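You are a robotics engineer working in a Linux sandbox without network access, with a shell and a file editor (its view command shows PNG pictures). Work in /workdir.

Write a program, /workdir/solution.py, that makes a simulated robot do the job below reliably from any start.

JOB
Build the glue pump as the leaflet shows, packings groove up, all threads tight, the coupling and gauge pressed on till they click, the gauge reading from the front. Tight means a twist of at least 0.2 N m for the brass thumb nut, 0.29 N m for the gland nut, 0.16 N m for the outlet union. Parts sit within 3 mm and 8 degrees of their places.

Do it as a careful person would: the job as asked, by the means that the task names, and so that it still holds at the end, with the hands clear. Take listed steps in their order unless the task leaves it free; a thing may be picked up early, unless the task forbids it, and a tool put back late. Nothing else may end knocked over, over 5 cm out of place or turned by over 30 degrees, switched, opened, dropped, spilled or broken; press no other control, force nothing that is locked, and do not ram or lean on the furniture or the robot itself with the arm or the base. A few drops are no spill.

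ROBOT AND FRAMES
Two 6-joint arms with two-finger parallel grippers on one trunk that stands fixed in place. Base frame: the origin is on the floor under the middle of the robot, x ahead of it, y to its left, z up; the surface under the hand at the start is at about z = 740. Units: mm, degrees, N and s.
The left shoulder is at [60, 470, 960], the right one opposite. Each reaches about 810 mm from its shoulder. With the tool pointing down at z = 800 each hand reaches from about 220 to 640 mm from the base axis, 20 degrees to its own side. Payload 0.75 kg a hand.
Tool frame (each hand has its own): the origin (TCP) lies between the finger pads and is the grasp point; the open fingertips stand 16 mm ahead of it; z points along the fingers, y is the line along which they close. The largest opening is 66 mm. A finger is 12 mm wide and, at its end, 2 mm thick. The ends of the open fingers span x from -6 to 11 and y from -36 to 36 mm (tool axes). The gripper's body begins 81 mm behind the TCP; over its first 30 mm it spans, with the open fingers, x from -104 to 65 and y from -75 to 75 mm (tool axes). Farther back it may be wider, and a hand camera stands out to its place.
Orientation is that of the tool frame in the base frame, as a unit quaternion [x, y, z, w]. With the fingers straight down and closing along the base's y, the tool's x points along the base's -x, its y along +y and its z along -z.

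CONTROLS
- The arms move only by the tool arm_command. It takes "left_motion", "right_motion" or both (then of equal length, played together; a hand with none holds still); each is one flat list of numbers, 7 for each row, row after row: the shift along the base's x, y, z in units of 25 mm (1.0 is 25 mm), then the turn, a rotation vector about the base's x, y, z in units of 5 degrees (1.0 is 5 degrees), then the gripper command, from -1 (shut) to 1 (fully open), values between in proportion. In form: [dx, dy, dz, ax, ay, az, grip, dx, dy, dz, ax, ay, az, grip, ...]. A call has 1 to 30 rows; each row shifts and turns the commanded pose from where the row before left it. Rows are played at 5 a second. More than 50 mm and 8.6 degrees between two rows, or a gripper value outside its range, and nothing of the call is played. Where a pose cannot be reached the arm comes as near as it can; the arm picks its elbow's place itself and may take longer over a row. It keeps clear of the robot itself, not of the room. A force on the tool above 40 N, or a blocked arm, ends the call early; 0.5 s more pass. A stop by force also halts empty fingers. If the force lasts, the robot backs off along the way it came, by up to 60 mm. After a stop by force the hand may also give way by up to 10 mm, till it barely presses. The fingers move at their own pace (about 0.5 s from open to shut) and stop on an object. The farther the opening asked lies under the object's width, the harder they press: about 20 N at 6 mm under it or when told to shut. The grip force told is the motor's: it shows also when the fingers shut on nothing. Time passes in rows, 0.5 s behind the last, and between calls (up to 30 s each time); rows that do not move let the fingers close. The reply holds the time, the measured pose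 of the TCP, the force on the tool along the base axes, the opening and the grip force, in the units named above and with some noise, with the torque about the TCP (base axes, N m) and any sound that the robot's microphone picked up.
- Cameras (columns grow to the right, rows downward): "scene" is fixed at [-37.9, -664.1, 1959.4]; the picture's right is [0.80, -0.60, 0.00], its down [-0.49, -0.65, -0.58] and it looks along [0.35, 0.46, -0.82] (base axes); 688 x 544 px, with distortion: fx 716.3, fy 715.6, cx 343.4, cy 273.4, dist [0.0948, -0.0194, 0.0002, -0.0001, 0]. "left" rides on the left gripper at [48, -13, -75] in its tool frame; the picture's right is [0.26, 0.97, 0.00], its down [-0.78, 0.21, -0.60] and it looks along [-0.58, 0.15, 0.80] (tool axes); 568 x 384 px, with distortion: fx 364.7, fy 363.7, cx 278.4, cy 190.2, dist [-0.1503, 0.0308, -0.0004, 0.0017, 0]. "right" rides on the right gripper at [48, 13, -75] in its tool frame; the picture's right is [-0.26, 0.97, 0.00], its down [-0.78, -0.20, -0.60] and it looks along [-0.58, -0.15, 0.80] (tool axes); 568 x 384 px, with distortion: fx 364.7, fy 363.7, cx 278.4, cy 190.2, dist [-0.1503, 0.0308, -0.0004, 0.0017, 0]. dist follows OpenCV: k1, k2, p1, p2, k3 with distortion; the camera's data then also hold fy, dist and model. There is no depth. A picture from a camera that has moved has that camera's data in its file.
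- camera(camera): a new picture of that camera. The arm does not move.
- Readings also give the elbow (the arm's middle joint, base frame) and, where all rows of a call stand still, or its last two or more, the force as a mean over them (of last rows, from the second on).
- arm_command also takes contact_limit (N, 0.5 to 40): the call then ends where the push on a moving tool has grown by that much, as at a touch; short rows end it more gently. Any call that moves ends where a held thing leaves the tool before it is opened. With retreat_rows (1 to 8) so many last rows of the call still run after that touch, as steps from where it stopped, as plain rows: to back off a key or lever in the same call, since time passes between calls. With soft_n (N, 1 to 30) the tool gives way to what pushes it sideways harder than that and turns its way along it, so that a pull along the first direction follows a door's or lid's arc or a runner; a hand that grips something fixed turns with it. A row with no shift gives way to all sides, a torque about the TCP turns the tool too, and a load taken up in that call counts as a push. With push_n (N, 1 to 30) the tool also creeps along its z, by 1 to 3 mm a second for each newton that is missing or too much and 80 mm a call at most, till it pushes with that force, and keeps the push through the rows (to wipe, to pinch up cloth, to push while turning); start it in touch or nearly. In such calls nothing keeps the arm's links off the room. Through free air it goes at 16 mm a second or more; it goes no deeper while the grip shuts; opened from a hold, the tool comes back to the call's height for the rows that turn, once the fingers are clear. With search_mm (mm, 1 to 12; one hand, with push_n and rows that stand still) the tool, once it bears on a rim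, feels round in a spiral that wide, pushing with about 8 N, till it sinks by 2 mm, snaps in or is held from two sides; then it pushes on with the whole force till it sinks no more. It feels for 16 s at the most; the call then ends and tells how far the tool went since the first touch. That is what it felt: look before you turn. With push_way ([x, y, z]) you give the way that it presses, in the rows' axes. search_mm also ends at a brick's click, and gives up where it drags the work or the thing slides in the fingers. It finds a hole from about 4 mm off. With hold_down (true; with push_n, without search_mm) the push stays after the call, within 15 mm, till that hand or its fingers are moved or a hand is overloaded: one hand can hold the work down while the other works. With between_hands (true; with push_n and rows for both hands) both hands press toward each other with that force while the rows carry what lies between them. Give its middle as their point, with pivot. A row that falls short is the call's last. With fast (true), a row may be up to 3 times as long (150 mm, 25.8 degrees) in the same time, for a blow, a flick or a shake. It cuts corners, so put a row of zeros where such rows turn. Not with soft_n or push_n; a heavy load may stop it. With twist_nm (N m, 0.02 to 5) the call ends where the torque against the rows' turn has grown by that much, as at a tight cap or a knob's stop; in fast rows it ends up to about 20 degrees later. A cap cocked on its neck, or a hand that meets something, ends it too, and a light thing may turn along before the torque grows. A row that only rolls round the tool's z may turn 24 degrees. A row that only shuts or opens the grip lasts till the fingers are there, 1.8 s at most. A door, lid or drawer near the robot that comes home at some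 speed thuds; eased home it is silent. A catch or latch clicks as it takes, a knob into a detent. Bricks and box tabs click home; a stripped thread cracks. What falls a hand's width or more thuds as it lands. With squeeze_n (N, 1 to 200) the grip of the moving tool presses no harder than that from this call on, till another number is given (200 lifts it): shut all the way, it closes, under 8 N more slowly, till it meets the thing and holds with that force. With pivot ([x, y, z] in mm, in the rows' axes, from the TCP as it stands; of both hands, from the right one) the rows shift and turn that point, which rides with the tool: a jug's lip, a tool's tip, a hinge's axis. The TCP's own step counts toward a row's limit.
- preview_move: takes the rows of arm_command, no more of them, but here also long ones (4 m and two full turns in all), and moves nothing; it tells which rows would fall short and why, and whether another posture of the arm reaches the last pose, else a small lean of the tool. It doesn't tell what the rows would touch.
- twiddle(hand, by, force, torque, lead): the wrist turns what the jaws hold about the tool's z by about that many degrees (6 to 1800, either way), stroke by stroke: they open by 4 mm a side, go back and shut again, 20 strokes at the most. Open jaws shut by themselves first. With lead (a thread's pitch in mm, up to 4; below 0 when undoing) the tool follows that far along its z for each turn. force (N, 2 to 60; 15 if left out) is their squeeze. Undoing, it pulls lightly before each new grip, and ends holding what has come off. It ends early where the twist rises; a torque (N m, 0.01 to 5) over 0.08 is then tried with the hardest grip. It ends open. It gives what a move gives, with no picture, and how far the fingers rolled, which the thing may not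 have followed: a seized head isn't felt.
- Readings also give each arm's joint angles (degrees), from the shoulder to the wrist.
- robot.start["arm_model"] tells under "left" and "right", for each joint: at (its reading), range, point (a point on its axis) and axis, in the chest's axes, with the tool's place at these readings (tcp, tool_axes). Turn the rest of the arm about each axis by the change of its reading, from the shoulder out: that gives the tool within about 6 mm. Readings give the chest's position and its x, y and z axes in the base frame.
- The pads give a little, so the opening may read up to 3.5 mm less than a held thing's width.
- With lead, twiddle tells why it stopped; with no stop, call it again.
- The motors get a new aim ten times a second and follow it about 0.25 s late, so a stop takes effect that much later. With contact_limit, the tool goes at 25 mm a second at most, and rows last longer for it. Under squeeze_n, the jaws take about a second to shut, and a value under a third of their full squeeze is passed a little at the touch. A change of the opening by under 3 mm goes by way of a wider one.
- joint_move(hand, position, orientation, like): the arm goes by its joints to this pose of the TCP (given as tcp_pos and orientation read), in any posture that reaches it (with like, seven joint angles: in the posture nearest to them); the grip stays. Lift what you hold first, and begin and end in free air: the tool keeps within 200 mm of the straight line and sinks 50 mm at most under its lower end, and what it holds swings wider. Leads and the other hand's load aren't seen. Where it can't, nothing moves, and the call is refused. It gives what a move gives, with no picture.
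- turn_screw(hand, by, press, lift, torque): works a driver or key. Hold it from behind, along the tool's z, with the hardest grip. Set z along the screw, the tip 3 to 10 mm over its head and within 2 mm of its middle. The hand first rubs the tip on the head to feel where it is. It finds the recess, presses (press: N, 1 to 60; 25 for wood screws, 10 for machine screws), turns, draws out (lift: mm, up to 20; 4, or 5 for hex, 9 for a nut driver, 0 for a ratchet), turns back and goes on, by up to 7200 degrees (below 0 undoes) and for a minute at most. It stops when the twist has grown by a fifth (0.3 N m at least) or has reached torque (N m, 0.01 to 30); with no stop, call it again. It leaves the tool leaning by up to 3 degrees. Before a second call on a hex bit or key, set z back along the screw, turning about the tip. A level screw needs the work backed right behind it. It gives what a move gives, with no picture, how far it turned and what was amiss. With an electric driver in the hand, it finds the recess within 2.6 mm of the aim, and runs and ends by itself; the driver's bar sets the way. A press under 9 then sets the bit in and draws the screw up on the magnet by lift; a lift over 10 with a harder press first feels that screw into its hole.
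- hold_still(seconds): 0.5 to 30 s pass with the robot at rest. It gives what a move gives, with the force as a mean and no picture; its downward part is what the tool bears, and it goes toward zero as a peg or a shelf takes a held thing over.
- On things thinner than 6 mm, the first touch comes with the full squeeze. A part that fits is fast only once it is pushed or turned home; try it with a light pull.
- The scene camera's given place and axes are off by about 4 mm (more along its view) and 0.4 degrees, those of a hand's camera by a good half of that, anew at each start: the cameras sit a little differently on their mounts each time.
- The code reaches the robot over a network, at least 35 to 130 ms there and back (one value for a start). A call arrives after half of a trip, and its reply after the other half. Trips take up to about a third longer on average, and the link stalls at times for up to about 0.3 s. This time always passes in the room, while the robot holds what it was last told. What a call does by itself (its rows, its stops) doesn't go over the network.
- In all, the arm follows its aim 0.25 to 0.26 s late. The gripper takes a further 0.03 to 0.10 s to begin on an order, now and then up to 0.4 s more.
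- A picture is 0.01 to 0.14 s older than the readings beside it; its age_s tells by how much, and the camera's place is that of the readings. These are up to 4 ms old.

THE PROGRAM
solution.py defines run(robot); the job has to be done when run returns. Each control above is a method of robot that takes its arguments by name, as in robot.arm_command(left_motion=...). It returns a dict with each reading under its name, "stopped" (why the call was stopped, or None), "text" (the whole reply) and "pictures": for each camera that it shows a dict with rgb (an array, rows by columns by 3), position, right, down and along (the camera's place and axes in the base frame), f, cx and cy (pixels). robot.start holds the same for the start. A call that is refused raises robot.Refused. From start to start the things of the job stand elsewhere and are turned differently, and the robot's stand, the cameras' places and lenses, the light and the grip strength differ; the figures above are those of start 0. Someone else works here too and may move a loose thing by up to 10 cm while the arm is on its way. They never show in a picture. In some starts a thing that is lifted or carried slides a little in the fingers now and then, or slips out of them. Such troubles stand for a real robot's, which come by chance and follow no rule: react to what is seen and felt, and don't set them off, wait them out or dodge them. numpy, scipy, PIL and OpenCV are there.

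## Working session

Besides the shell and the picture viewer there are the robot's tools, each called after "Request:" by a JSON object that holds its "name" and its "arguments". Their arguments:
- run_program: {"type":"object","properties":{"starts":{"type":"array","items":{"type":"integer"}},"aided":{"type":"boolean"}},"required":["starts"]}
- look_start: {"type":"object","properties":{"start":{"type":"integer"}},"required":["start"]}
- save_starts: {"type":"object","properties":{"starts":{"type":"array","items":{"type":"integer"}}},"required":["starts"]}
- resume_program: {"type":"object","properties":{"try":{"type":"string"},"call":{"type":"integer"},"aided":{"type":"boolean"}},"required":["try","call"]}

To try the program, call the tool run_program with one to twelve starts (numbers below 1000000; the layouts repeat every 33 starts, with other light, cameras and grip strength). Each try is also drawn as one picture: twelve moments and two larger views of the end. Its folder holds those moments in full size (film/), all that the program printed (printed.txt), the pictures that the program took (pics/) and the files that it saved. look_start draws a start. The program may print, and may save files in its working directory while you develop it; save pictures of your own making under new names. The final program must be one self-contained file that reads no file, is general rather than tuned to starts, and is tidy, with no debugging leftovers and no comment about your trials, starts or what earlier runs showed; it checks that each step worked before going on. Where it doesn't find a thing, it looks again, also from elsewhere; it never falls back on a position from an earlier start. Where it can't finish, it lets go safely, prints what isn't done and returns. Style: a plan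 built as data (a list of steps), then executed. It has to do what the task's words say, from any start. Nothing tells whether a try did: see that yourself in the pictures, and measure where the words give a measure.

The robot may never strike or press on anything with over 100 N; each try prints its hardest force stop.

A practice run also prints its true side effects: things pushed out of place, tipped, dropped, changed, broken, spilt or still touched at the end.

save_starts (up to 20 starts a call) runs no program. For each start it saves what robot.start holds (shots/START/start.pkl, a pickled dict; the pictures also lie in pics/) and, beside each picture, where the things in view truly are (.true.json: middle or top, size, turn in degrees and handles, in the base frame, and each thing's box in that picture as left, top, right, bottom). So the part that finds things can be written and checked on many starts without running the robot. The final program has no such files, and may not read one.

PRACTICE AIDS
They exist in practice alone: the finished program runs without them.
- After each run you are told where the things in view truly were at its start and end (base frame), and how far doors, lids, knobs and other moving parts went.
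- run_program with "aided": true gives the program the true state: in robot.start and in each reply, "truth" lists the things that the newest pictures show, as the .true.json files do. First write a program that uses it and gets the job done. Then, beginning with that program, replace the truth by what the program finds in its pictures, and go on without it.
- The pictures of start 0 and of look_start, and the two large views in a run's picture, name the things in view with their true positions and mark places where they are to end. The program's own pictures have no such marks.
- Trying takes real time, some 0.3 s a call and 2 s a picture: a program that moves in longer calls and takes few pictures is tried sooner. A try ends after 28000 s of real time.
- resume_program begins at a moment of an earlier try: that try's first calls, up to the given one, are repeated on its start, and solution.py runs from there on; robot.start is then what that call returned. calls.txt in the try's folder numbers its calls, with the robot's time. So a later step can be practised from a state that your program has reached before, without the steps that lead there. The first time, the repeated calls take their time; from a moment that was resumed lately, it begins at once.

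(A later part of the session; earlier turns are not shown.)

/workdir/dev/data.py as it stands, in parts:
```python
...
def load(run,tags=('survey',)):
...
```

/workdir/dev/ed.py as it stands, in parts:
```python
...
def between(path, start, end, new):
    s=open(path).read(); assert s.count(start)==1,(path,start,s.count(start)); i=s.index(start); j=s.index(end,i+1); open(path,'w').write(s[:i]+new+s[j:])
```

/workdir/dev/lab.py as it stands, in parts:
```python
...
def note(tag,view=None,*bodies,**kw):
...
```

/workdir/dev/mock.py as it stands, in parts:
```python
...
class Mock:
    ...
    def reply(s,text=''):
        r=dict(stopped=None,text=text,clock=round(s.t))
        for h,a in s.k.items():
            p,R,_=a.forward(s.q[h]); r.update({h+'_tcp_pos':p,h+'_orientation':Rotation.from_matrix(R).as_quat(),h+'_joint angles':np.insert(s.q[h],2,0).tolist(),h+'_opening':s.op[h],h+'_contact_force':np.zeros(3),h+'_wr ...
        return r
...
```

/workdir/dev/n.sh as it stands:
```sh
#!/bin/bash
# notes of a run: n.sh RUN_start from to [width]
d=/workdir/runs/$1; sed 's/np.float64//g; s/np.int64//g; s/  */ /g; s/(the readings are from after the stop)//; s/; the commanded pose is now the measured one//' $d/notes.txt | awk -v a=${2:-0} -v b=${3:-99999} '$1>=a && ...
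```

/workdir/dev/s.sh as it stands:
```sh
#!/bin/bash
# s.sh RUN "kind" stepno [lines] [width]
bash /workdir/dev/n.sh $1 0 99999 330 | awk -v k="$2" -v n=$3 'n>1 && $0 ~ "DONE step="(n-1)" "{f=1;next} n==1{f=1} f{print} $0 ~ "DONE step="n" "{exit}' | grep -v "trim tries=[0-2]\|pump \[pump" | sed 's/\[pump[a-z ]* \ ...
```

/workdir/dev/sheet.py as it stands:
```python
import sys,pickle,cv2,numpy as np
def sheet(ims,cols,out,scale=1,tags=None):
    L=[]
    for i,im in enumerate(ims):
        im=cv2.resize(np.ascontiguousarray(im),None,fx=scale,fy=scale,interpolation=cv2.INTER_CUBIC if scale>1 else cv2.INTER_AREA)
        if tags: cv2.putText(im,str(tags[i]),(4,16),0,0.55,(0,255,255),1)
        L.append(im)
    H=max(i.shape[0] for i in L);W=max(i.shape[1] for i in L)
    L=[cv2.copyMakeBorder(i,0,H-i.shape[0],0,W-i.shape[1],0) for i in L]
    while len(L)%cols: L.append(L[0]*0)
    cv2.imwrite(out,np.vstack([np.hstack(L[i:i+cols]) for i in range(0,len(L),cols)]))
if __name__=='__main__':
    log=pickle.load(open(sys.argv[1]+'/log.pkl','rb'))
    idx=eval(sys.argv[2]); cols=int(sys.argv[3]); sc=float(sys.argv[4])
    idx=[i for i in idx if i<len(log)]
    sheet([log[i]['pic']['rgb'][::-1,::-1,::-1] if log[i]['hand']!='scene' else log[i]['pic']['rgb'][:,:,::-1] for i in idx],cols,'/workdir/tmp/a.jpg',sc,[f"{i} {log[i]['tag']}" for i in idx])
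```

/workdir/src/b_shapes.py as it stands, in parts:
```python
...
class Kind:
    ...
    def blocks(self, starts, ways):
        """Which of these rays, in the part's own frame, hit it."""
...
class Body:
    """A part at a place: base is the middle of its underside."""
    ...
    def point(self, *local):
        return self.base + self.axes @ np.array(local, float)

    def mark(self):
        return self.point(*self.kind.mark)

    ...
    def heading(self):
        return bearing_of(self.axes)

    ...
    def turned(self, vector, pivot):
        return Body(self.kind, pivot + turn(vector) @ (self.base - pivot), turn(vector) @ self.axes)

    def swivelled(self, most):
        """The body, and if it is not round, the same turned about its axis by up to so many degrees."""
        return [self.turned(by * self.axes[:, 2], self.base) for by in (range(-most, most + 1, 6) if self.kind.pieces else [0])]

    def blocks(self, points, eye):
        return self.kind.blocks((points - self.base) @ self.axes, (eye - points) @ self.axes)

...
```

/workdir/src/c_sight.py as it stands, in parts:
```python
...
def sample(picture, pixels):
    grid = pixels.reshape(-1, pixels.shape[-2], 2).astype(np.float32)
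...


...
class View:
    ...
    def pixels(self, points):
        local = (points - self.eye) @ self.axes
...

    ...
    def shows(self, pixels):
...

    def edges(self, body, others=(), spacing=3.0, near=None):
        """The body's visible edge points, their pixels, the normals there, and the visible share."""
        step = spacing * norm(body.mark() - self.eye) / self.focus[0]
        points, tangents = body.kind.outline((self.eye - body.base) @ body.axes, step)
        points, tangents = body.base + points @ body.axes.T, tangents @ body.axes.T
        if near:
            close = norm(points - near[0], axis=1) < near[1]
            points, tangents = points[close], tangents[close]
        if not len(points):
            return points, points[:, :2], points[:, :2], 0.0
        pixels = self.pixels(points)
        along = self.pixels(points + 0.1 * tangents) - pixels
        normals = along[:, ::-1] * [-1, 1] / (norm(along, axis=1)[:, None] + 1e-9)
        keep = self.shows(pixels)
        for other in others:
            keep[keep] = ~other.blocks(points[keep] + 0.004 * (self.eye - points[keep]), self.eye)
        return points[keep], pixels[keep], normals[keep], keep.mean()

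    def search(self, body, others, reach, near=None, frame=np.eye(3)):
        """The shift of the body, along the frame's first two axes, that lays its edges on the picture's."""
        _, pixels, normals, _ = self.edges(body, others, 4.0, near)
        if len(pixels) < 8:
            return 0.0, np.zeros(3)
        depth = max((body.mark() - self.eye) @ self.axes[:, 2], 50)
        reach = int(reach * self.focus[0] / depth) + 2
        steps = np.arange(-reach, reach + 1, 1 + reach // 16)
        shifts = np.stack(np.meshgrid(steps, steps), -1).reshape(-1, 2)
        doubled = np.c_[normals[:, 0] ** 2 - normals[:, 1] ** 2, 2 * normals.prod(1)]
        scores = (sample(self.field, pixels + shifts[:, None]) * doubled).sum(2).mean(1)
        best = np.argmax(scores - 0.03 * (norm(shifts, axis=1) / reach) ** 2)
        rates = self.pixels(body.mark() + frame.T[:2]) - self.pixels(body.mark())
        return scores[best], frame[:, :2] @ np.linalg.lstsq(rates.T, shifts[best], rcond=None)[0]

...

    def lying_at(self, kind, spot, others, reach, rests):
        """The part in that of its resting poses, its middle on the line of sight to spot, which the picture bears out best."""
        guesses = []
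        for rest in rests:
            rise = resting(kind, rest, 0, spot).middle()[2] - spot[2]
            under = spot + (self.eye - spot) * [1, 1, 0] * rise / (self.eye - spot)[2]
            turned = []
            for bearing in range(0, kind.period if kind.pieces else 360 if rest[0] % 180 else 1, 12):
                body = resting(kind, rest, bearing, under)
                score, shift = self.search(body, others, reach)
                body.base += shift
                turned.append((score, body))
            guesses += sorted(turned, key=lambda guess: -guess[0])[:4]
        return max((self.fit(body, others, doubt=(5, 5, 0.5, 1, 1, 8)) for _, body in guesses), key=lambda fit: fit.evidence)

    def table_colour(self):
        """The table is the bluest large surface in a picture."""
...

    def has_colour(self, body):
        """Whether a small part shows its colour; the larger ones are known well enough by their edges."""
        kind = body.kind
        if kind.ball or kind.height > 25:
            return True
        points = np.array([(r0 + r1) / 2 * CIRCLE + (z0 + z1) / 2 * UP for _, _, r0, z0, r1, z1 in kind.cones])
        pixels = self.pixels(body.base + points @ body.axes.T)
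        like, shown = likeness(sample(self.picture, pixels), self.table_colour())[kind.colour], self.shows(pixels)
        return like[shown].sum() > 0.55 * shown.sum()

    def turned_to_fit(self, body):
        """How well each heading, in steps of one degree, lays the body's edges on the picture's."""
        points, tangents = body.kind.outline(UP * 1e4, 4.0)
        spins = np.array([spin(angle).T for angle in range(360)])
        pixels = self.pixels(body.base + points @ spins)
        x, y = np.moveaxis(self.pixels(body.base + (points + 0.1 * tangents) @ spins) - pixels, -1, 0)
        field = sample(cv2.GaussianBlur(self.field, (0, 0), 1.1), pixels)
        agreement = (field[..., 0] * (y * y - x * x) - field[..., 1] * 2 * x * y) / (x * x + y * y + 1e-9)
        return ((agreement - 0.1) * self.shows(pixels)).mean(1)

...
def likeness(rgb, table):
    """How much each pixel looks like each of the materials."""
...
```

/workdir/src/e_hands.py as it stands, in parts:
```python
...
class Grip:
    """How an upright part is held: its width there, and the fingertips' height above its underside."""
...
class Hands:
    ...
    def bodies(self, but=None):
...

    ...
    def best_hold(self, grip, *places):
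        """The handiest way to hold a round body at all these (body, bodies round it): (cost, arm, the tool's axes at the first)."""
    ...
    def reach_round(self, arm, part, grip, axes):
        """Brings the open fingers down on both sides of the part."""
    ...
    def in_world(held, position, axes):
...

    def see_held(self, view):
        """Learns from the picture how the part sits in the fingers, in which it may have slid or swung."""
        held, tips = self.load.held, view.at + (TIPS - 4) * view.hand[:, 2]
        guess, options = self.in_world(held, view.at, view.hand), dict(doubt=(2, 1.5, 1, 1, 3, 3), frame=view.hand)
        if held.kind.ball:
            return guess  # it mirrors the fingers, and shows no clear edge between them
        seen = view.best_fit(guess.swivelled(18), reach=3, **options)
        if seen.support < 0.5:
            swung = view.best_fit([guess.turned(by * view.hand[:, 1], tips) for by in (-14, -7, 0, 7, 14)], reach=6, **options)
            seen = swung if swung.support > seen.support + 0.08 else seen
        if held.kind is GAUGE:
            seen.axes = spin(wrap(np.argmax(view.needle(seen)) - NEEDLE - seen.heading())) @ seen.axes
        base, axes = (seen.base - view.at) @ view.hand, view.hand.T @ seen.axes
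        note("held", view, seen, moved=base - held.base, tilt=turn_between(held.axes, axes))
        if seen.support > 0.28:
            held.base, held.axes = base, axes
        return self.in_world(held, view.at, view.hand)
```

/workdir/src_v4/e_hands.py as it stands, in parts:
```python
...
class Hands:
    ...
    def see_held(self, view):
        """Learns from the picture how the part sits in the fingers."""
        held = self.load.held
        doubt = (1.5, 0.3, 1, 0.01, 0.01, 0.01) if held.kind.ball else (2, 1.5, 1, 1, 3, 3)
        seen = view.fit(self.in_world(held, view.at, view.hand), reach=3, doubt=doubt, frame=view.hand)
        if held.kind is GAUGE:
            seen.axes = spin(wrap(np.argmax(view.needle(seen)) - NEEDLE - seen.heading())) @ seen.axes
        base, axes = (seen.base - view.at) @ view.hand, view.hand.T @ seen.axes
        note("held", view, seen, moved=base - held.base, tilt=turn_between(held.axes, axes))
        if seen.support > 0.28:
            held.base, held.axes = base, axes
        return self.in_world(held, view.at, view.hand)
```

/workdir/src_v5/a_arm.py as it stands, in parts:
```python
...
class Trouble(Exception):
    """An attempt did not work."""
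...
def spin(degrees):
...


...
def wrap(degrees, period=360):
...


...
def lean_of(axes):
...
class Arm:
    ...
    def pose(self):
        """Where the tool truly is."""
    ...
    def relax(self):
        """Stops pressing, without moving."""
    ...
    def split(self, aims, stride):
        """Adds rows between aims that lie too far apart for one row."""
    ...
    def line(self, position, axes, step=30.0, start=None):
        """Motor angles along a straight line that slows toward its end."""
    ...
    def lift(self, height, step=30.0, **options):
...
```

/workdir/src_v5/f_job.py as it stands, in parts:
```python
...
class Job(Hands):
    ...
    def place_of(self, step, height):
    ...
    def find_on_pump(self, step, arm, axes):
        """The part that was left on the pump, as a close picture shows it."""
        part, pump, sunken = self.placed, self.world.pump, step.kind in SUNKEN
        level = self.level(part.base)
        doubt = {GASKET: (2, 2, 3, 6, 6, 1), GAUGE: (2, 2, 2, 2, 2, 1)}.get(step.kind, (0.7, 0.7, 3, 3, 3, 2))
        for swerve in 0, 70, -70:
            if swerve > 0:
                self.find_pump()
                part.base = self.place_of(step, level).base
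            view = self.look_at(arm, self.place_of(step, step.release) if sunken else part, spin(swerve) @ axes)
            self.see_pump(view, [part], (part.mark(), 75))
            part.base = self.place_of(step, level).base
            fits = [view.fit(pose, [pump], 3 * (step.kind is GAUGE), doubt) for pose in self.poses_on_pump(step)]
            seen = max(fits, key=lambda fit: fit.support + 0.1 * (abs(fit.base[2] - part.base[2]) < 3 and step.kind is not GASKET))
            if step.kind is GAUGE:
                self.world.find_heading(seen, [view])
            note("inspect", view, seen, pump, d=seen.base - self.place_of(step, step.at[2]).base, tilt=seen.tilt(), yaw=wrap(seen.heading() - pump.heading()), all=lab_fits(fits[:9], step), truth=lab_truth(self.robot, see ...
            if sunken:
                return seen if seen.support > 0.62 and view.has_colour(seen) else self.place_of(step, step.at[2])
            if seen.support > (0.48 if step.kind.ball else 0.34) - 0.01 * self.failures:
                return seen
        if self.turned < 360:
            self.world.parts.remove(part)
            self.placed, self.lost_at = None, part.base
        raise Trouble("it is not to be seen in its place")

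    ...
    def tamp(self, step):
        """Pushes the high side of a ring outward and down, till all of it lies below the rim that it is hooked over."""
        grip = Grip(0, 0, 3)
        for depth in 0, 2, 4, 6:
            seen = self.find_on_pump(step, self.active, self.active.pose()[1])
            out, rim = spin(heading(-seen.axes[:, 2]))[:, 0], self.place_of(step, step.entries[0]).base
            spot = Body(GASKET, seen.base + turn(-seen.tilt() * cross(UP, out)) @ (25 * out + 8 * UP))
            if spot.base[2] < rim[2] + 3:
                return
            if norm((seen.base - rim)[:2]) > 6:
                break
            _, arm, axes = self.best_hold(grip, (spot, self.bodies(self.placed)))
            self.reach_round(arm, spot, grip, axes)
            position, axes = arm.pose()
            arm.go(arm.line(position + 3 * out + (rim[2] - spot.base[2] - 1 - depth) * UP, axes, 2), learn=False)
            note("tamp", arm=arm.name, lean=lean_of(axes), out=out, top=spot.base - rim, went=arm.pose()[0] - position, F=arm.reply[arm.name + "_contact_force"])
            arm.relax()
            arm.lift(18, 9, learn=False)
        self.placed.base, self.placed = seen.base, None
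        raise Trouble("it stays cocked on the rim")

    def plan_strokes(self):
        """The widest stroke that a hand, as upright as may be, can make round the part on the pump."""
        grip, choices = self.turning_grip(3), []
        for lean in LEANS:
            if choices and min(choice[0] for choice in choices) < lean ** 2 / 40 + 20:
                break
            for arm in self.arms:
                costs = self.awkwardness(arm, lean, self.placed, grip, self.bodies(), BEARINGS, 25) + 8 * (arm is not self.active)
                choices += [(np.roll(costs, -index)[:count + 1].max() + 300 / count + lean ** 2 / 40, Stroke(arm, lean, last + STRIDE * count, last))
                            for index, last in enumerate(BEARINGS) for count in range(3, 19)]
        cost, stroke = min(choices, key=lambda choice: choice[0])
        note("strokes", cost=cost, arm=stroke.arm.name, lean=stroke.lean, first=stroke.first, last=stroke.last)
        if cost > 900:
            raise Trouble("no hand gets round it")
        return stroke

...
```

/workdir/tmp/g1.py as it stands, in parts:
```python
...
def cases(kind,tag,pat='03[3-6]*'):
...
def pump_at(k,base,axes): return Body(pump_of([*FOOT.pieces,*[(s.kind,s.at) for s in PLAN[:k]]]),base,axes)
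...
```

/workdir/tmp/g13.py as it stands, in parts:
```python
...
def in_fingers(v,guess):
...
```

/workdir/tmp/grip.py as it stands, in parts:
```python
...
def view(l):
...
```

View /workdir/tmp/b.jpg

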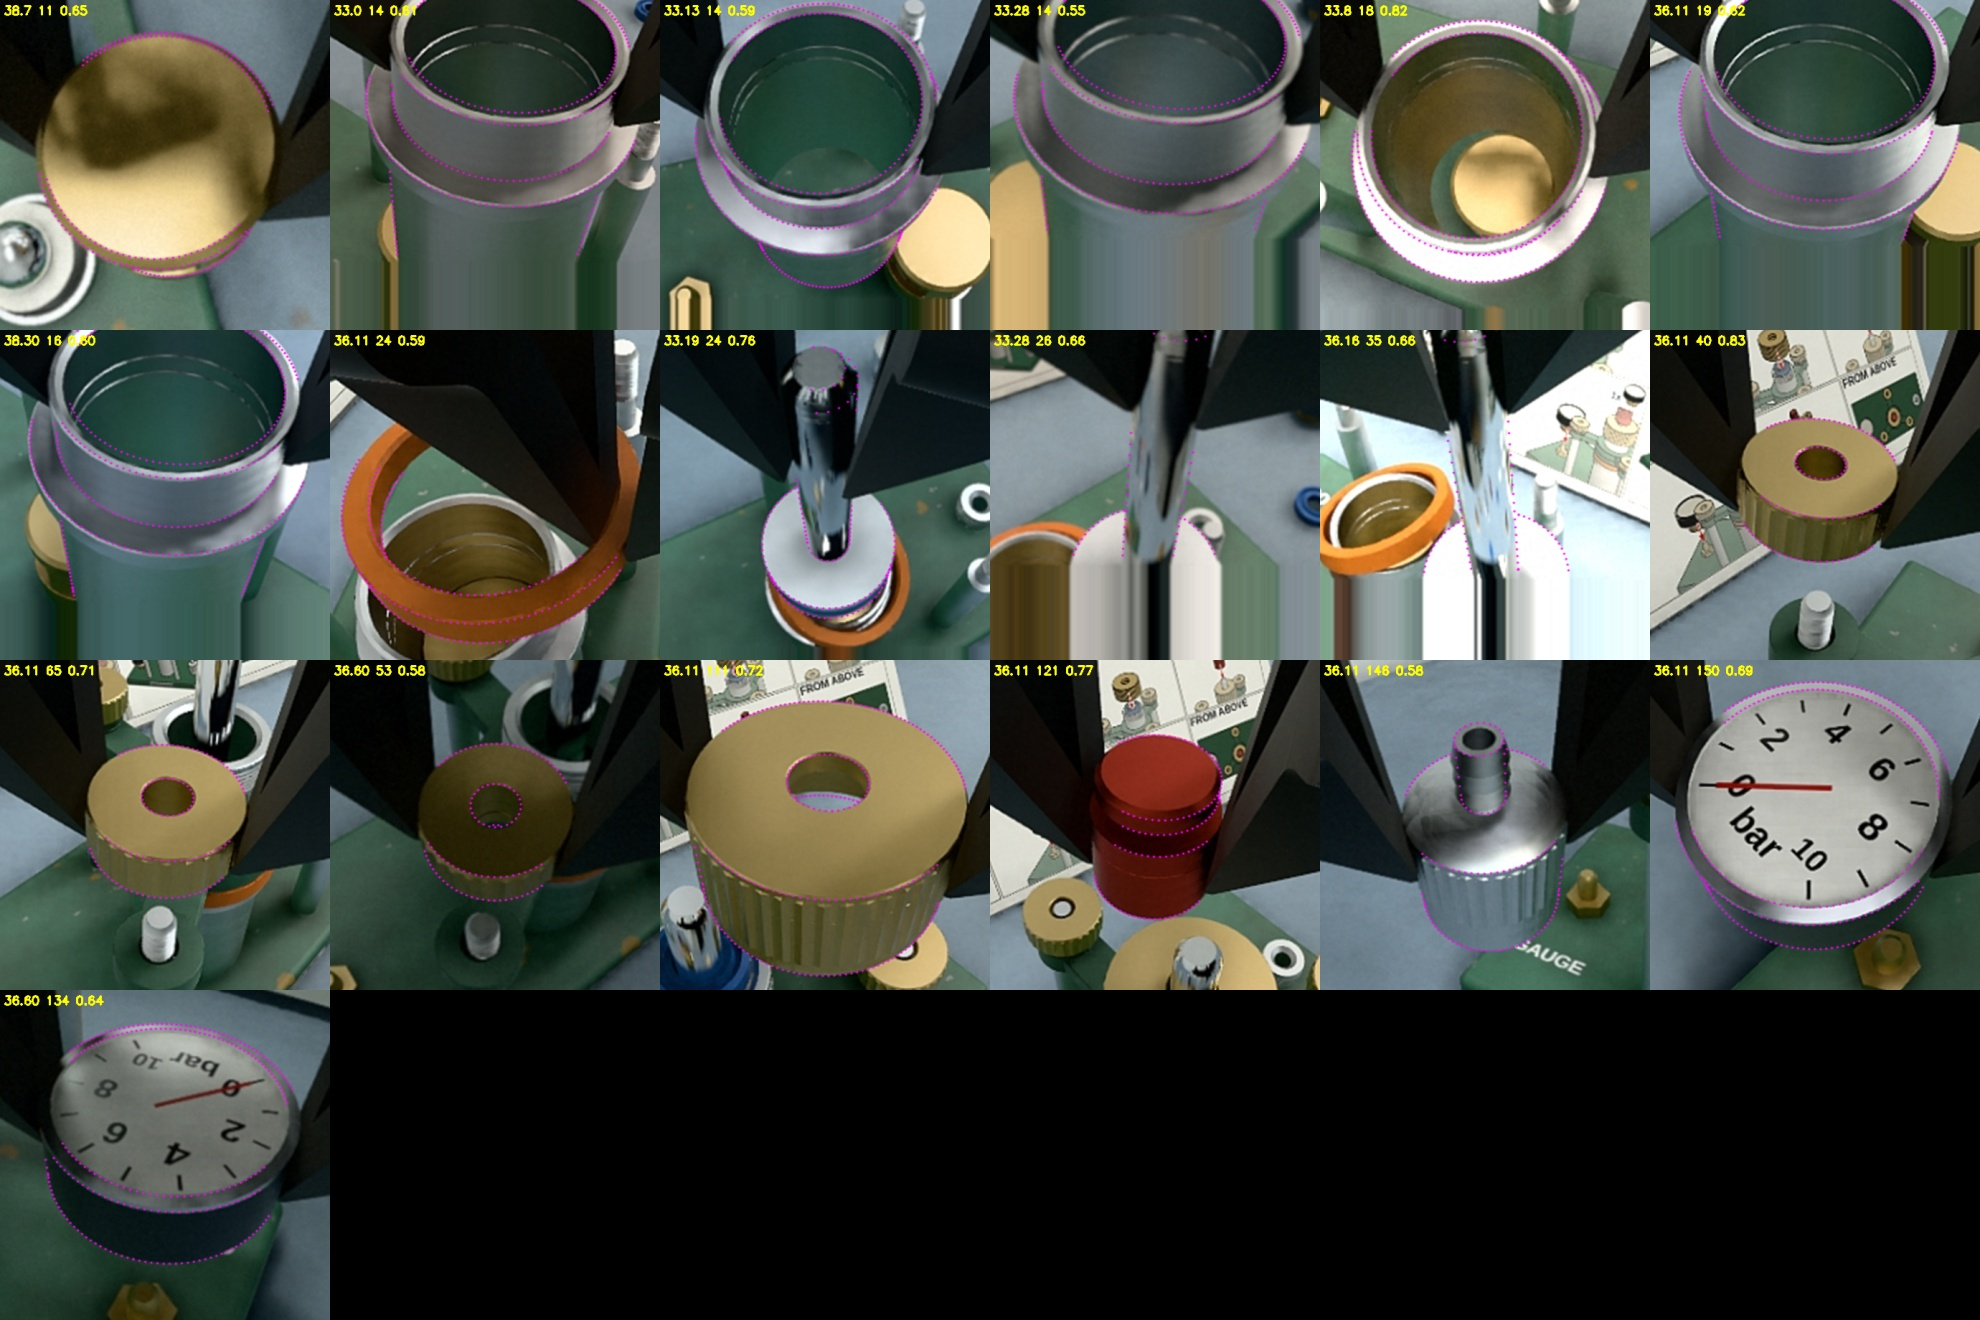

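```bash
cd /workdir; python3 - <<'E'
import sys; sys.path.insert(0,'dev'); from ed import *
sub(C,'''    def lying_at(self''','''    def in_fingers(self, guess):
        """The pose of a held part, which may have slid or swung there."""
        def best(starts, reach, doubt):
            return max((self.fit(start, (), reach, doubt, self.hand) for start in starts),
                       key=lambda fit: fit.evidence - 1.5 * abs(wrap(fit.heading() - guess.heading())) * bool(fit.kind.pieces))

        (x, y, z), seen = self.hand.T, best(guess.swivelled(18), 3, (2, 1.5, 1, 1, 3, 3))
        wide = seen
        for _ in range(3 * (seen.support < 0.55)):
            swung = [wide.turned(by, self.at + 12 * z) for by in (-14 * y, -7 * y, 7 * y, 14 * y, -4 * x, 4 * x)]
            slid = [Body(wide.kind, wide.base + by * z, wide.axes) for by in (-9, -6, -3, 3, 6)]
            wide = best(wide.swivelled(12) + swung + slid, 7, (3, 1.5, 3, 2, 4, 4))
        return wide if wide.support > seen.support + 0.08 else seen

    def lying_at(self''')
between(H,'''        """Learns from the picture how the part sits''','''        if held.kind is GAUGE:''','''        """Learns from the picture how the part sits in the fingers."""
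        held = self.load.held
        seen = self.in_world(held, view.at, view.hand)
        if held.kind.ball:
            return seen  # it mirrors the fingers, and shows no clear edge between them
        seen = view.in_fingers(seen)
''')
sub(H,"if seen.support > 0.28:\n            held.base","if seen.support > 0.33:\n            held.base")
E
tail -18 src/e_hands.py; for s in 20 21 25; do bash dev/s.sh 038_start$s x 5 40 200 | grep -v -e descend -e trim; echo; done
```

```text
    @staticmethod
    def in_world(held, position, axes):
        return Body(held.kind, position + axes @ held.base, axes @ held.axes)

    def see_held(self, view):
        """Learns from the picture how the part sits in the fingers."""
        held = self.load.held
        seen = self.in_world(held, view.at, view.hand)
        if held.kind.ball:
            return seen  # it mirrors the fingers, and shows no clear edge between them
        seen = view.in_fingers(seen)
        if held.kind is GAUGE:
            seen.axes = spin(wrap(np.argmax(view.needle(seen)) - NEEDLE - seen.heading())) @ seen.axes
        base, axes = (seen.base - view.at) @ view.hand, view.hand.T @ seen.axes
        note("held", view, seen, moved=base - held.base, tilt=turn_between(held.axes, axes))
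        if seen.support > 0.33:
            held.base, held.axes = base, axes
        return self.in_world(held, view.at, view.hand)
375 plan kind=gasket arm=left lean=0 cost=2.47 relay=None
377 pick s0.65 v1.00 moved=[-0.2 0.0 0.0] yaw=0.00 tilt=0.00 truth=gasket(481,431,4 t0 y-127) #113
384 grip opening=5.30 force=6.30 miss=[-0.8 -0.2 -0.7]
387 held s0.66 v0.47 moved=[-0.9 0.6 -0.9] tilt=[-1.3 -0.1 -0.0] #114
396 hover d=[ 2.7 -1.7 -0.7] F=[-20.5 20.5 0.3] op=5.30
397 hook out=[ 0.8 -0.6 -0.0] d=[-0.8 0.2 3.4] F=[ 24.2 -24.4 -2.1] op=5.30
398 hook out=[ 0.8 -0.6 -0.0] d=[-0.5 -0.5 -1.5] F=[ 15.0 -14.2 -3.3] op=5.30
400 wiggled d=[ 1.7 -2.4 -2.1] F=[ 6.5 -7.5 10.9] op=5.30
407 inspect s0.60 v0.86 Ps0.00 d=[0.7 0.3 7.9] tilt=13.40 yaw=157.73 =gasket(440,83,93 t12 y113) #117
412 tamp arm=left lean=6.58 out=[-1.0 0.0 0.0] top=[-21.7 1.2 7.5] went=[-2.4 -1.0 -5.9] F=[3.0, -1.8, 8.5]
417 inspect s0.70 v0.57 Ps0.00 d=[ 0.6 -1.4 -0.1] tilt=1.62 yaw=157.72 =gasket(439,82,86 t0 y116) #119
419 inspect s0.72 v0.62 Ps0.00 d=[ 0.6 -1.4 -0.1] tilt=1.24 yaw=-0.01 =gasket(439,82,86 t0 y116) #121
419 DONE step=5 clock=829.20

156 plan kind=gasket arm=left lean=0 cost=1.08 relay=None
159 pick s0.69 v1.00 moved=[ 0.6 -0.2 -0.0] yaw=-0.00 tilt=0.00 truth=gasket(400,358,4 t0 y-37) #22
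164 grip opening=3.70 force=6.10 miss=[ 0.0 -0.0 -0.3]
167 held s0.67 v0.45 moved=[-1.9 -0.5 -0.2] tilt=[-1.0 -0.0 -0.0] #23
176 hover d=[2.9 0.9 0.7] F=[-5.6 3.7 2.6] op=3.70
177 hook out=[ 0.7 0.7 -0.0] d=[ 0.5 -1.2 2.2] F=[ 18.1 -14.4 -3.1] op=3.70
178 hook out=[ 0.7 0.7 -0.0] d=[ 0.3 -1.2 -2.8] F=[11.6 -9.3 11.8] op=3.70
180 wiggled d=[ 0.8 -0.8 -2.6] F=[10.7 -9.4 14.4] op=3.70
187 inspect s0.73 v0.78 Ps0.00 d=[-0.4 -0.5 6.3] tilt=12.47 yaw=178.02 =gasket(439,132,92 t13 y-59) #26
194 tamp arm=left lean=-0.75 out=[-0.9 -0.3 -0.0] top=[-21.7 -8.2 5.5] went=[-1.5 0.7 -4.4] F=[9.9, -10.4, 11.0]
198 inspect s0.76 v0.64 Ps0.00 d=[ 0.2 -0.8 0.5] tilt=1.79 yaw=177.47 =gasket(439,132,86 t0 y-57) #28
200 inspect s0.74 v0.63 Ps0.00 d=[ 0.2 -0.9 0.3] tilt=1.72 yaw=177.65 =gasket(439,132,86 t0 y-57) #30
200 DONE step=5 clock=357.60

162 plan kind=gasket arm=left lean=0 cost=0.38 relay=None
164 pick s0.59 v1.00 moved=[-0.1 0.3 -0.0] yaw=-0.00 tilt=0.00 truth=gasket(344,559,4 t0 y-29) #20
171 grip opening=4.40 force=6.40 miss=[ 0.7 -1.0 -0.3]
174 held s0.55 v0.47 moved=[-1.0 0.5 -0.1] tilt=[-0.6 -0.3 0.0] #21
185 hover d=[1.3 2.6 0.9] F=[-11.5 9.4 1.0] op=4.40
186 hook out=[ 0.7 0.7 -0.0] d=[-1.2 -0.8 -1.1] F=[ 19.5 -12.5 -4.4] op=4.40
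187 hook out=[ 0.7 0.7 -0.0] d=[-0.5 -0.5 -2.5] F=[13.4 -6.9 13.6] op=4.40
189 wiggled d=[-0.9 -1.5 -2.3] F=[ 8.5 -3.5 14.3] op=4.20
196 inspect s0.48 v0.95 Ps0.00 d=[-3.6 -2.3 9.9] tilt=20.35 yaw=-66.45 =gasket(461,158,96 t25 y-83) #24
203 tamp arm=left lean=-1.49 out=[0.9 0.5 0.0] top=[14.7 7.4 12.1] went=[ 2.9 1.4 -6.2] F=[-4.7, 2.8, 12.1]
208 inspect s0.38 v0.65 Ps0.00 d=[1.2 0.3 1.5] tilt=15.36 yaw=-68.20 = #26
210 inspect s0.38 v0.71 Ps0.00 d=[ 0.6 -0.6 3.7] tilt=18.40 yaw=-69.22 = #28
210 DONE step=5 clock=358.80
```

```bash
cd /workdir; cat > tmp/g14.py <<'E'
from g1 import *
def share(self,body,others):
    kind=body.kind
    points=np.vstack([(r0 + r1) / 2 * CIRCLE + (z0 + z1) / 2 * UP for _, _, r0, z0, r1, z1 in kind.cones])
    points=body.base+points@body.axes.T; pixels=self.pixels(points); shown=self.shows(pixels)
    for other in others: shown&=~other.blocks(points+.004*(self.eye-points),self.eye)
    like=likeness(sample(self.picture,pixels[None]),self.table_colour())[kind.colour][0]
    return like[shown].mean(),shown.mean()
for kind,k in (SEAT,0),(CAGE,2),(GASKET,4),(NUT,7),(GLAND,14),(COUPLING,15),(UNION,17),(GAUGE,18):
    R=[]
    for d,n,l,v,bs in cases(kind,'inspect','03[368]*'):
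        b=Body(kind,*bs[0][1:]); s0=float(re.search(r' s(0\.\d+)',l)[1]); c,sh=share(v,b,[pump_at(k,*bs[1][1:])]); R.append((c,s0,d[1:3]+'.'+d[9:],n,'' if l.split('truth=')[1][0]!=' ' else 'X'))
    print(kind.name,len(R),'median',np.median([r[:2] for r in R],0).round(2).tolist()); R.sort(); print('  low colour',' '.join(f'{c:.2f}/s{s}@{d}#{n}{x}' for c,s,d,n,x in R[:9])); R.sort(key=lambda r:r[1]); print('  low support',' '.join(f'{c:.2f}/s{s}@{d}#{n}{x}' for c,s,d,n,x in R[:9]))
E
python3 tmp/g14.py
```

```text
valve seat 32 median [0.92, 0.81]
  low colour 0.74/s0.81@38.32#5 0.84/s0.83@38.15#5 0.86/s0.8@38.30#5 0.87/s0.79@38.29#5 0.88/s0.81@33.0#4 0.88/s0.84@38.23#5 0.88/s0.82@38.22#5 0.88/s0.81@36.60#8 0.88/s0.78@38.7#5
  low support 0.92/s0.57@36.16#8 0.94/s0.68@36.6#5 0.96/s0.7@38.25#5 0.93/s0.72@33.28#4 0.94/s0.73@36.1#7 0.91/s0.74@33.13#4 0.92/s0.76@33.8#4 0.93/s0.77@36.9#5 0.94/s0.77@38.20#5
ball cage 31 median [0.93, 0.64]
  low colour 0.73/s0.68@36.16#20 0.81/s0.65@33.3#12 0.81/s0.59@33.28#12 0.82/s0.61@33.0#12 0.82/s0.47@36.26#15 0.82/s0.4@38.25#14 0.86/s0.55@36.11#15 0.86/s0.72@33.8#12 0.89/s0.49@38.23#14
  low support 0.91/s0.37@33.13#12 0.82/s0.4@38.25#14 0.90/s0.41@38.20#107 0.95/s0.45@38.21#16 0.89/s0.46@36.6#15 0.82/s0.47@36.26#15 0.89/s0.49@38.23#14 0.86/s0.55@36.11#15 0.92/s0.57@33.27#21
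gasket 45 median [0.79, 0.62]
  low colour 0.00/s0.38@38.25#26X 0.00/s0.38@38.25#28X 0.33/s0.47@33.27#31 0.34/s0.39@36.9#27 0.36/s0.46@36.16#32 0.43/s0.35@36.6#25 0.45/s0.45@33.24#22 0.61/s0.37@33.19#20 0.64/s0.44@36.4#33
  low support 0.43/s0.35@36.6#25 0.61/s0.37@33.19#20 0.00/s0.38@38.25#26X 0.00/s0.38@38.25#28X 0.34/s0.39@36.9#27 0.86/s0.4@36.31#25 0.64/s0.44@36.4#33 0.45/s0.45@33.24#22 0.67/s0.45@36.1#27
thumb nut 409 median [0.92, 0.76]
  low colour 0.00/s0.17@36.11#47X 0.00/s0.17@36.11#45X 0.00/s0.13@36.11#43X 0.26/s0.88@33.8#67 0.28/s0.14@33.19#68 0.28/s0.13@33.19#70 0.37/s0.14@33.19#69 0.45/s0.13@36.6#56 0.55/s0.89@33.8#64
  low support 0.68/s0.08@36.6#54 0.65/s0.1@36.6#52 0.00/s0.13@36.11#43X 0.28/s0.13@33.19#70 0.45/s0.13@36.6#56 0.28/s0.14@33.19#68 0.37/s0.14@33.19#69 0.82/s0.16@33.27#55 0.00/s0.17@36.11#47X
gland nut 62 median [0.83, 0.77]
  low colour 0.77/s0.78@36.1#102 0.78/s0.79@38.30#103X 0.79/s0.78@36.11#118X 0.79/s0.74@38.23#104X 0.80/s0.76@36.57#107 0.80/s0.76@36.1#100 0.80/s0.79@36.4#109X 0.80/s0.79@38.21#101X 0.80/s0.75@38.30#105X
  low support 0.81/s0.62@38.25#117 0.81/s0.62@38.25#119 0.84/s0.62@38.25#115 0.84/s0.71@38.23#102X 0.84/s0.72@38.17#97X 0.84/s0.72@38.22#105 0.87/s0.72@36.57#105 0.87/s0.72@36.60#98X 0.83/s0.73@36.11#114X
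coupling 40 median [0.88, 0.66]
  low colour 0.67/s0.51@38.32#105 0.78/s0.54@38.32#103 0.80/s0.61@36.60#110X 0.82/s0.68@36.26#121X 0.83/s0.68@38.23#113X 0.84/s0.66@36.57#117 0.85/s0.72@38.17#109X 0.85/s0.76@38.17#107X 0.85/s0.56@36.60#108X
  low support 0.90/s0.44@36.11#124X 0.86/s0.49@38.23#111X 0.67/s0.51@38.32#105 0.91/s0.51@38.15#102X 0.78/s0.54@38.32#103 0.86/s0.55@38.49#107X 0.85/s0.56@36.60#108X 0.95/s0.56@36.31#101X 0.90/s0.57@38.25#127X
outlet union 67 median [0.85, 0.64]
  low colour 0.73/s0.68@38.32#122X 0.75/s0.64@38.32#118 0.78/s0.4@36.60#131X 0.78/s0.67@38.32#120 0.78/s0.58@36.60#127X 0.79/s0.55@36.51#24X 0.79/s0.62@36.4#132X 0.79/s0.65@38.29#92X 0.79/s0.63@36.4#128X
  low support 0.90/s0.21@36.9#133X 0.78/s0.4@36.60#131X 0.86/s0.5@38.15#116X 0.80/s0.51@36.51#22X 0.85/s0.53@38.15#118X 0.79/s0.55@36.51#24X 0.80/s0.55@36.60#129X 0.81/s0.56@38.25#141X 0.87/s0.57@38.30#125X
gauge 54 median [0.86, 0.64]
  low colour 0.77/s0.46@36.35#143 0.77/s0.45@36.35#147 0.77/s0.42@36.35#139 0.77/s0.45@36.35#141 0.77/s0.45@36.35#145 0.78/s0.45@36.60#141X 0.78/s0.46@36.35#137 0.79/s0.42@36.60#139X 0.79/s0.42@36.1#132X
  low support 0.81/s0.3@36.4#148X 0.83/s0.3@36.4#144X 0.81/s0.31@36.4#140X 0.82/s0.33@36.26#144X 0.79/s0.35@36.1#134X 0.82/s0.35@36.26#148X 0.80/s0.36@36.26#150X 0.80/s0.37@36.60#137X 0.80/s0.39@36.4#138X
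```

```bash
cd /workdir; python3 - <<'E'
import sys; sys.path.insert(0,'dev'); from ed import *
between(C,'''    def has_colour(self''','''    def turned_to_fit''','''    def has_colour(self, body, share=0.55, others=()):
        """Whether a small part shows its colour; the larger ones are known well enough by their edges."""
        kind = body.kind
        if kind.ball or kind.height > 25:
            return True
        points = body.base + np.vstack([(r0 + r1) / 2 * CIRCLE + (z0 + z1) / 2 * UP for _, _, r0, z0, r1, z1 in kind.cones]) @ body.axes.T
        pixels = self.pixels(points)
        like = likeness(sample(self.picture, pixels[None]), self.table_colour())[kind.colour][0]
        shown = self.shows(pixels) & self.clear_of(others, points)
        return like[shown].sum() > share * shown.sum()

''')
sub(C,'''    def edges(self''','''    def clear_of(self, bodies, points):
        """Which of these points none of the bodies hides."""
        clear = np.ones(len(points), bool)
        for body in bodies:
            clear &= ~body.blocks(points + 0.004 * (self.eye - points), self.eye)
        return clear

    def edges(self''')
sub(C,'''        for other in others:
            keep[keep] = ~other.blocks(points[keep] + 0.004 * (self.eye - points[keep]), self.eye)
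''','''        keep[keep] = self.clear_of(others, points[keep])
''')
sub(J,'''            if seen.support > (0.48 if step.kind.ball else 0.34) - 0.01 * self.failures:
                return seen''','''            least = (0.48 if step.kind.ball else 0.34) - 0.01 * self.failures
            if seen.support > (least if view.has_colour(seen, 0.25, [pump]) else 0.6):
                return seen''')
between(J,'''        grip = Grip(0, 0, 3)
        for depth in''','''    def plan_strokes''','''        grip = Grip(0, 0, 3)
        for depth in 0, 2, 3, 4, 6:
            seen = self.find_on_pump(step, self.active, self.active.pose()[1])
            rim = self.place_of(step, step.entries[0]).base
            out = spin(heading(rim - seen.point(0, 0, 29)))[:, 0]
            top = seen.point(0, 0, 8) + 25 * (out - UP * (out @ seen.axes[:, 2]) / seen.axes[2, 2]) * seen.axes[2, 2]
            if top[2] < rim[2] + 3:
                return
            start, stroke = top, 3 * out + (rim[2] - top[2] - 1 - depth) * UP
            if (top - rim) @ out < 19.5:  # that side stands over the bore, and is first shoved out from within
                start = rim + ((top - rim) @ out - 9) * out + 2.5 * UP
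                stroke = (18.5 - (start - rim) @ out) * out
            _, arm, axes = self.best_hold(grip, Body(GASKET, start), self.bodies(self.placed))
            self.reach_round(arm, Body(GASKET, start), grip, axes)
            position, axes = arm.pose()
            arm.go(arm.line(position + stroke, axes, 2), learn=False)
            note("tamp", arm=arm.name, lean=lean_of(axes), out=out, top=top - rim, stroke=stroke, went=arm.pose()[0] - position, F=arm.reply[arm.name + "_contact_force"])
            arm.relax()
            arm.lift(18, 9, learn=False)
        self.placed.base, self.placed.axes, self.placed = seen.base, seen.axes, None
        raise Trouble("it stays cocked on the rim")

''')
E
grep -n "TROUBLE\|IMPASSE" runs/038_start23/notes.txt | cut -c1-160; bash dev/s.sh 038_start21 x 19 60 220 | grep -v -e descend -e trim; grep " pump " runs/038_start21/notes.txt | tail -7 | cut -c1-250
```

```text
88:197 TROUBLE  why=the left fingers are shut on nothing
128:276 TROUBLE  why=it did not go right down
143:304 TROUBLE  why=it did not go on
167:360 TROUBLE  why=it did not go right down
183:386 TROUBLE  why=it did not go right down
474:1070 TROUBLE  why=the small ball was not found
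501:1130 IMPASSE  why=the small ball was not found
507:1145 TROUBLE  why=the left arm was stopped: stopped in row 10 (left hand): the held thing left the tool; the commanded pose is now the measured one
557:1282 TROUBLE  why=no hand can move the gauge to its place
567:1302 TROUBLE  why=no hand can stand the gauge up again
594:1360 TROUBLE  why=the gauge was not found
602:1375 TROUBLE  why=no hand can move the gauge to its place
612:1393 TROUBLE  why=no hand can stand the gauge up again
639:1450 TROUBLE  why=the gauge was not found
647:1465 TROUBLE  why=no hand can move the gauge to its place
657:1484 TROUBLE  why=no hand can stand the gauge up again
684:1541 TROUBLE  why=the gauge was not found
685:1541 IMPASSE  why=9 attempts at the gauge failed
1093 plan kind=gauge arm=right lean=0 cost=3.41 relay=[290.0 -10.0 740.0]
1096 pick s0.67 v1.00 moved=[ 0.3 0.1 -0.0] yaw=-95.00 tilt=0.00 truth= #125
1101 grip opening=42.80 force=25.30 miss=[-0.7 -0.2 -1.0]
1107 plan kind=gauge arm=left lean=8 cost=56.41 relay=None
1111 pick s0.59 v1.00 moved=[-0.1 -1.5 -0.0] yaw=-211.00 tilt=0.00 truth= #126
1115 grip opening=42.80 force=25.40 miss=[-0.6 1.4 -1.7]
1119 held s0.79 v0.75 moved=[-0.5 -0.2 0.6] tilt=[-0.1 -0.1 0.6] #127
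1119 TROUBLE why=its place is not to be seen
1122 held s0.77 v0.75 moved=[-0.0 -0.0 0.0] tilt=[-0.1 -0.0 -0.6] #129
1122 TROUBLE why=its place is not to be seen
1131 refind Ps0.61 moved=[-0.1 0.4 1.4] yaw=0.24 #131
1131 plan kind=gauge arm=left lean=0 cost=125.23 relay=None
1134 pick s0.60 v1.00 moved=[-1.1 3.5 -0.0] yaw=-209.00 tilt=0.00 truth= #132
1143 grip opening=42.50 force=25.30 miss=[ 1.0 0.6 -0.2]
1146 held s0.73 v0.76 moved=[-1.1 -0.2 0.8] tilt=[-0.5 -0.1 0.9] #133
1150 hover d=[ 0.3 -0.7 2.6] F=[-22.7 18.3 1.6] op=42.50
1151 sunk d=[ 2.6 -1.4 -0.6] F=[-16.3 12.4 4.0] op=42.50
1153 wiggled d=[ -1.1 1.4 -11.6] F=[-14.8 11.0 4.0] op=42.50
1155 strokes cost=234.08 arm=left lean=0 first=370 last=290
1160 inspect s0.74 v1.00 Ps0.00 d=[ 1.0 -0.5 0.2] tilt=0.00 yaw=-0.62 = #136
1174 inspect s0.75 v1.00 Ps0.00 d=[ 1.5 0.0 -0.5] tilt=0.00 yaw=-0.51 = #138
1174 DONE step=19 clock=2211.90
1081 pump [pump foot [439.1 129.0 738.7] s0.75 v0.39] [outlet union [341.7 117.2 759.3] s0.00 v0.00] whole=0.53 local=[-0.1 -0.1 -0.1] moved=[-0.2  0.1  0.0] yaw=-0.09 #121
1093 pump [pump foot [439.4 129.3 738.6] s0.78 v0.39] [outlet union [341.8 117.0 759.3] s0.00 v0.00] whole=0.51 local=[-0.1  0.1 -0.1] moved=[ 0.2  0.3 -0.0] yaw=0.00 #123
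1119 pump [pump foot [-15006.8  12446.8    740.0] s0.00 v0.00] [gauge [543.9 118.3 802.7] s0.00 v0.00] whole=0.00 local=[0.0 0.0 0.0] moved=[-15446.1  12317.5      1.4] yaw=0.00 #128
1122 pump [pump foot [ 1773.6 -1621.4   740.0] s0.00 v0.00] [gauge [552.8 147.8 805.5] s0.00 v0.00] whole=0.00 local=[0.0 0.0 0.0] moved=[ 1334.3 -1750.7     1.4] yaw=0.00 #130
1146 pump [pump foot [439.0 129.9 739.1] s0.76 v0.74] [gauge [526.8 136.0 804.5] s0.00 v0.00] whole=0.49 local=[ 0.3  0.1 -0.0] moved=[-0.3  0.2 -0.9] yaw=-0.05 #134
1160 pump [pump foot [438.6 129.9 739.3] s0.71 v0.20] [gauge [536.0 122.8 769.1] s0.00 v0.00] whole=0.54 local=[-0.2  0.2 -0.0] moved=[-0.4  0.0  0.2] yaw=-0.10 #135
1174 pump [pump foot [438.2 129.5 740.1] s0.70 v0.22] [gauge [535.6 122.7 765.3] s0.00 v0.00] whole=0.49 local=[-0.4  0.1 -0.0] moved=[-0.4 -0.4  0.8] yaw=-0.11 #137
```

```bash
cd /workdir; python3 - <<'E'
import sys; sys.path.insert(0,'dev'); from ed import *
sub(C,'''        _, pixels, normals, _ = self.edges(body, others, 4.0, near)
        if len(pixels) < 8:
            return 0.0, np.zeros(3)
        depth = max((body.mark() - self.eye) @ self.axes[:, 2], 50)
''','''        points, pixels, normals, _ = self.edges(body, others, 4.0, near)
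        if len(pixels) < 8:
            return 0.0, np.zeros(3)
        centre = points.mean(0)
        depth = max((centre - self.eye) @ self.axes[:, 2], 50)
''')
sub(C,'self.pixels(body.mark() + frame.T[:2]) - self.pixels(body.mark())','self.pixels(centre + frame.T[:2]) - self.pixels(centre)')
E
sed -n 502,570p runs/038_start23/notes.txt | grep -v -e descend -e trim -e stroke -e prove | cut -c1-220; tail -30 runs/038_start23/printed.txt | cut -c1-200 | tail -5; ls runs/038_start23
```

```text
1131 plan  kind=outlet union arm=left lean=29 cost=65.01 relay=[ 270.0 -110.0  740.0]
1133 pick [outlet union [508.6  54.3 740.0] s0.64 v1.00] moved=[ 0.0  1.0 -0.0] yaw=0.00 tilt=0.00 truth= #166
1141 grip  opening=29.00 force=32.60 miss=[0.7 0.1 0.6]
1145 TROUBLE  why=the left arm was stopped: stopped in row 10 (left hand): the held thing left the tool; the commanded pose is now the measured one
1151 search [outlet union [458.9  13.8 740.0] s0.51 v1.00] [outlet union [346.8  15.3 775.0] s0.26 v0.62] [outlet union [591.0 107.4 755.0] s0.26 v1.00] [outlet union [437.1 107.9 755.0] s0.32 v0.41] [outlet union [458.8
1151 plan  kind=outlet union arm=right lean=36 cost=72.68 relay=[ 330.0 -170.0  740.0]
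1153 pick [outlet union [458.4  14.3 740.1] s0.71 v1.00] moved=[-0.5  0.5  0.1] yaw=0.00 tilt=0.17 truth= #168
1162 grip  opening=29.40 force=33.30 miss=[ 0.9 -0.5  0.5]
1170 plan  kind=outlet union arm=right lean=0 cost=1.92 relay=None
1172 pick [outlet union [ 331.8 -169.7  740.0] s0.57 v1.00] moved=[1.8 0.3 0.0] yaw=0.00 tilt=0.27 truth= #169
1176 grip  opening=29.10 force=33.90 miss=[-1.1 -1.1 -0.9]
1179 held [outlet union [376.5 -81.8 809.6] s0.56 v0.73] moved=[-1.1 -0.4 -0.2] tilt=[-0.1 -0.4 -0.0] #170
1179 pump [pump foot [356.5  26.3 739.6] s0.57 v0.92] [outlet union [376.5 -81.8 809.6] s0.00 v0.00] whole=0.63 local=[ 0.0 -0.1  0.0] moved=[-0.4 -0.7 -0.4] yaw=0.07 #171
1190 hover  d=[-0.6 -0.1  1.9] F=[-6.1 -6.7  0.7] op=29.10
1191 sunk  d=[1.3 1.2 0.1] F=[1.2 2.9 5.7] op=29.10
1193 wiggled  d=[-1.3 -0.1 -9.4] F=[5.8 6.7 4.3] op=29.10
1193 hover  d=[-1.3 -0.1  0.6] F=[5.8 6.7 4.3] op=29.10
1194 sunk  d=[-1.1 -0.5  0.1] F=[-10.0 -12.7   5.2] op=29.10
1196 wiggled  d=[-0.4  0.2 -8.3] F=[2.3 2.8 2.1] op=29.10
1202 pump [pump foot [356.3  26.5 739.8] s0.70 v0.32] [outlet union [374.0 -69.8 764.6] s0.00 v0.00] whole=0.69 local=[ 0.3  0.1 -0.0] moved=[-0.1  0.2  0.2] yaw=0.03 #172
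1202 inspect [outlet union [373.8 -69.5 765.7] s0.64 v1.00] [pump foot [356.3  26.5 739.8] s0.00 v0.00] d=[-0.2  0.0  5.4] tilt=0.38 yaw=-0.00 all=0.63@4 0.63@4 0.63@5 0.64@5 0.32@10 0.30@15 0.30@17 truth= #173
1263 pump [pump foot [356.1  26.6 739.6] s0.76 v0.32] [outlet union [373.1 -69.1 760.4] s0.00 v0.00] whole=0.71 local=[ 0.3  0.1 -0.1] moved=[-0.3  0.1 -0.2] yaw=0.00 #174
1263 inspect [outlet union [373.6 -69.5 761.1] s0.66 v1.00] [pump foot [356.1  26.6 739.6] s0.00 v0.00] d=[-0.1 -0.0  1.0] tilt=0.33 yaw=-0.00 all=0.66@0 0.66@1 0.65@1 0.35@7 0.30@12 0.30@13 0.24@16 truth= #175
1282 pump [pump foot [355.7  26.5 740.3] s0.54 v0.41] [outlet union [373.6 -69.5 760.3] s0.00 v0.00] whole=0.56 local=[ 0.3  0.0 -0.1] moved=[-0.4 -0.2  0.7] yaw=0.09 #176
1282 inspect [outlet union [373.1 -69.7 760.6] s0.64 v1.00] [pump foot [355.7  26.5 740.3] s0.00 v0.00] d=[-0.4 -0.1 -0.3] tilt=0.09 yaw=-0.00 all=0.64@0 0.63@0 0.62@1 0.32@8 0.29@12 0.29@14 0.26@20 truth= #177
1282 DONE  step=17 clock=2512.30
1282 plan  kind=gauge arm=right lean=0 cost=1000.93 relay=None
1282 TROUBLE  why=no hand can move the gauge to its place
1287 refind [pump foot [356.4  27.1 740.0] s0.58 v0.96] moved=[ 0.7  0.6 -0.3] yaw=-0.40 #178
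1289 search [gauge [401.9  56.9 781.8] s0.25 v0.84] ev=[-6] #179
1291 search [gauge [378.8  66.6 781.8] s0.22 v1.00] [gauge [435.2 124.4 761.9] s0.40 v1.00] ev=[-11, 14] #180
1293 search [gauge [144.9 316.3 761.7] s0.20 v1.00] [gauge [406.0 155.3 761.6] s0.19 v1.00] ev=[-12, -17] #181
1295 search [gauge [391.7  59.1 769.3] s0.31 v1.00] [gauge [400.0  82.8 749.3] s0.21 v1.00] ev=[1, -10] #182
1298 search [gauge [ 491.5 -226.0  740.0] s0.50 v1.00] [gauge [407.1  54.0 781.8] s0.20 v0.85] [gauge [450.9  51.1 761.8] s0.16 v0.86] ev=[18, -13, -18] #183
1300 search [gauge [ 484.2 -194.5  761.7] s0.32 v1.00] [gauge [ 492.5 -228.1  740.0] s0.60 v1.00] ev=[2, 28] #184
1302 search [gauge [436.9 106.2 761.8] s0.42 v1.00] [gauge [716.1 225.8 761.6] s0.52 v1.00] [gauge [363.2  51.8 760.0] s0.18 v0.75] [gauge [414.6 -81.5 761.7] s0.41 v0.64] ev=[16, 24, -10, 7] #185
1302 turn  kind=gauge cost=10000.00 tilt=88.80 to=None
1302 TROUBLE  why=no hand can stand the gauge up again
1305 refind [pump foot [356.5  26.9 740.0] s0.59 v0.96] moved=[ 0.1 -0.2  0.0] yaw=0.00 #186
1307 search [gauge [367.8  33.0 781.6] s0.25 v0.82] ev=[-5] #187
1309 search [gauge [394.3  95.3 781.7] s0.33 v1.00] ev=[4] #188
gauge: no hand can move the gauge to its place
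gauge: no hand can stand the gauge up again
gauge: the gauge was not found
IMPASSE gauge Impasse('9 attempts at the gauge failed')
end
calls.txt
cp_1.pkl
cp_10.pkl
cp_11.pkl
cp_12.pkl
cp_13.pkl
cp_14.pkl
cp_15.pkl
cp_16.pkl
cp_17.pkl
cp_2.pkl
cp_3.pkl
cp_4.pkl
cp_5.pkl
cp_6.pkl
cp_7.pkl
cp_8.pkl
cp_9.pkl
film
film.png
follow.txt
notes.txt
ov
pics
printed.txt
replies.txt
solution.py
```

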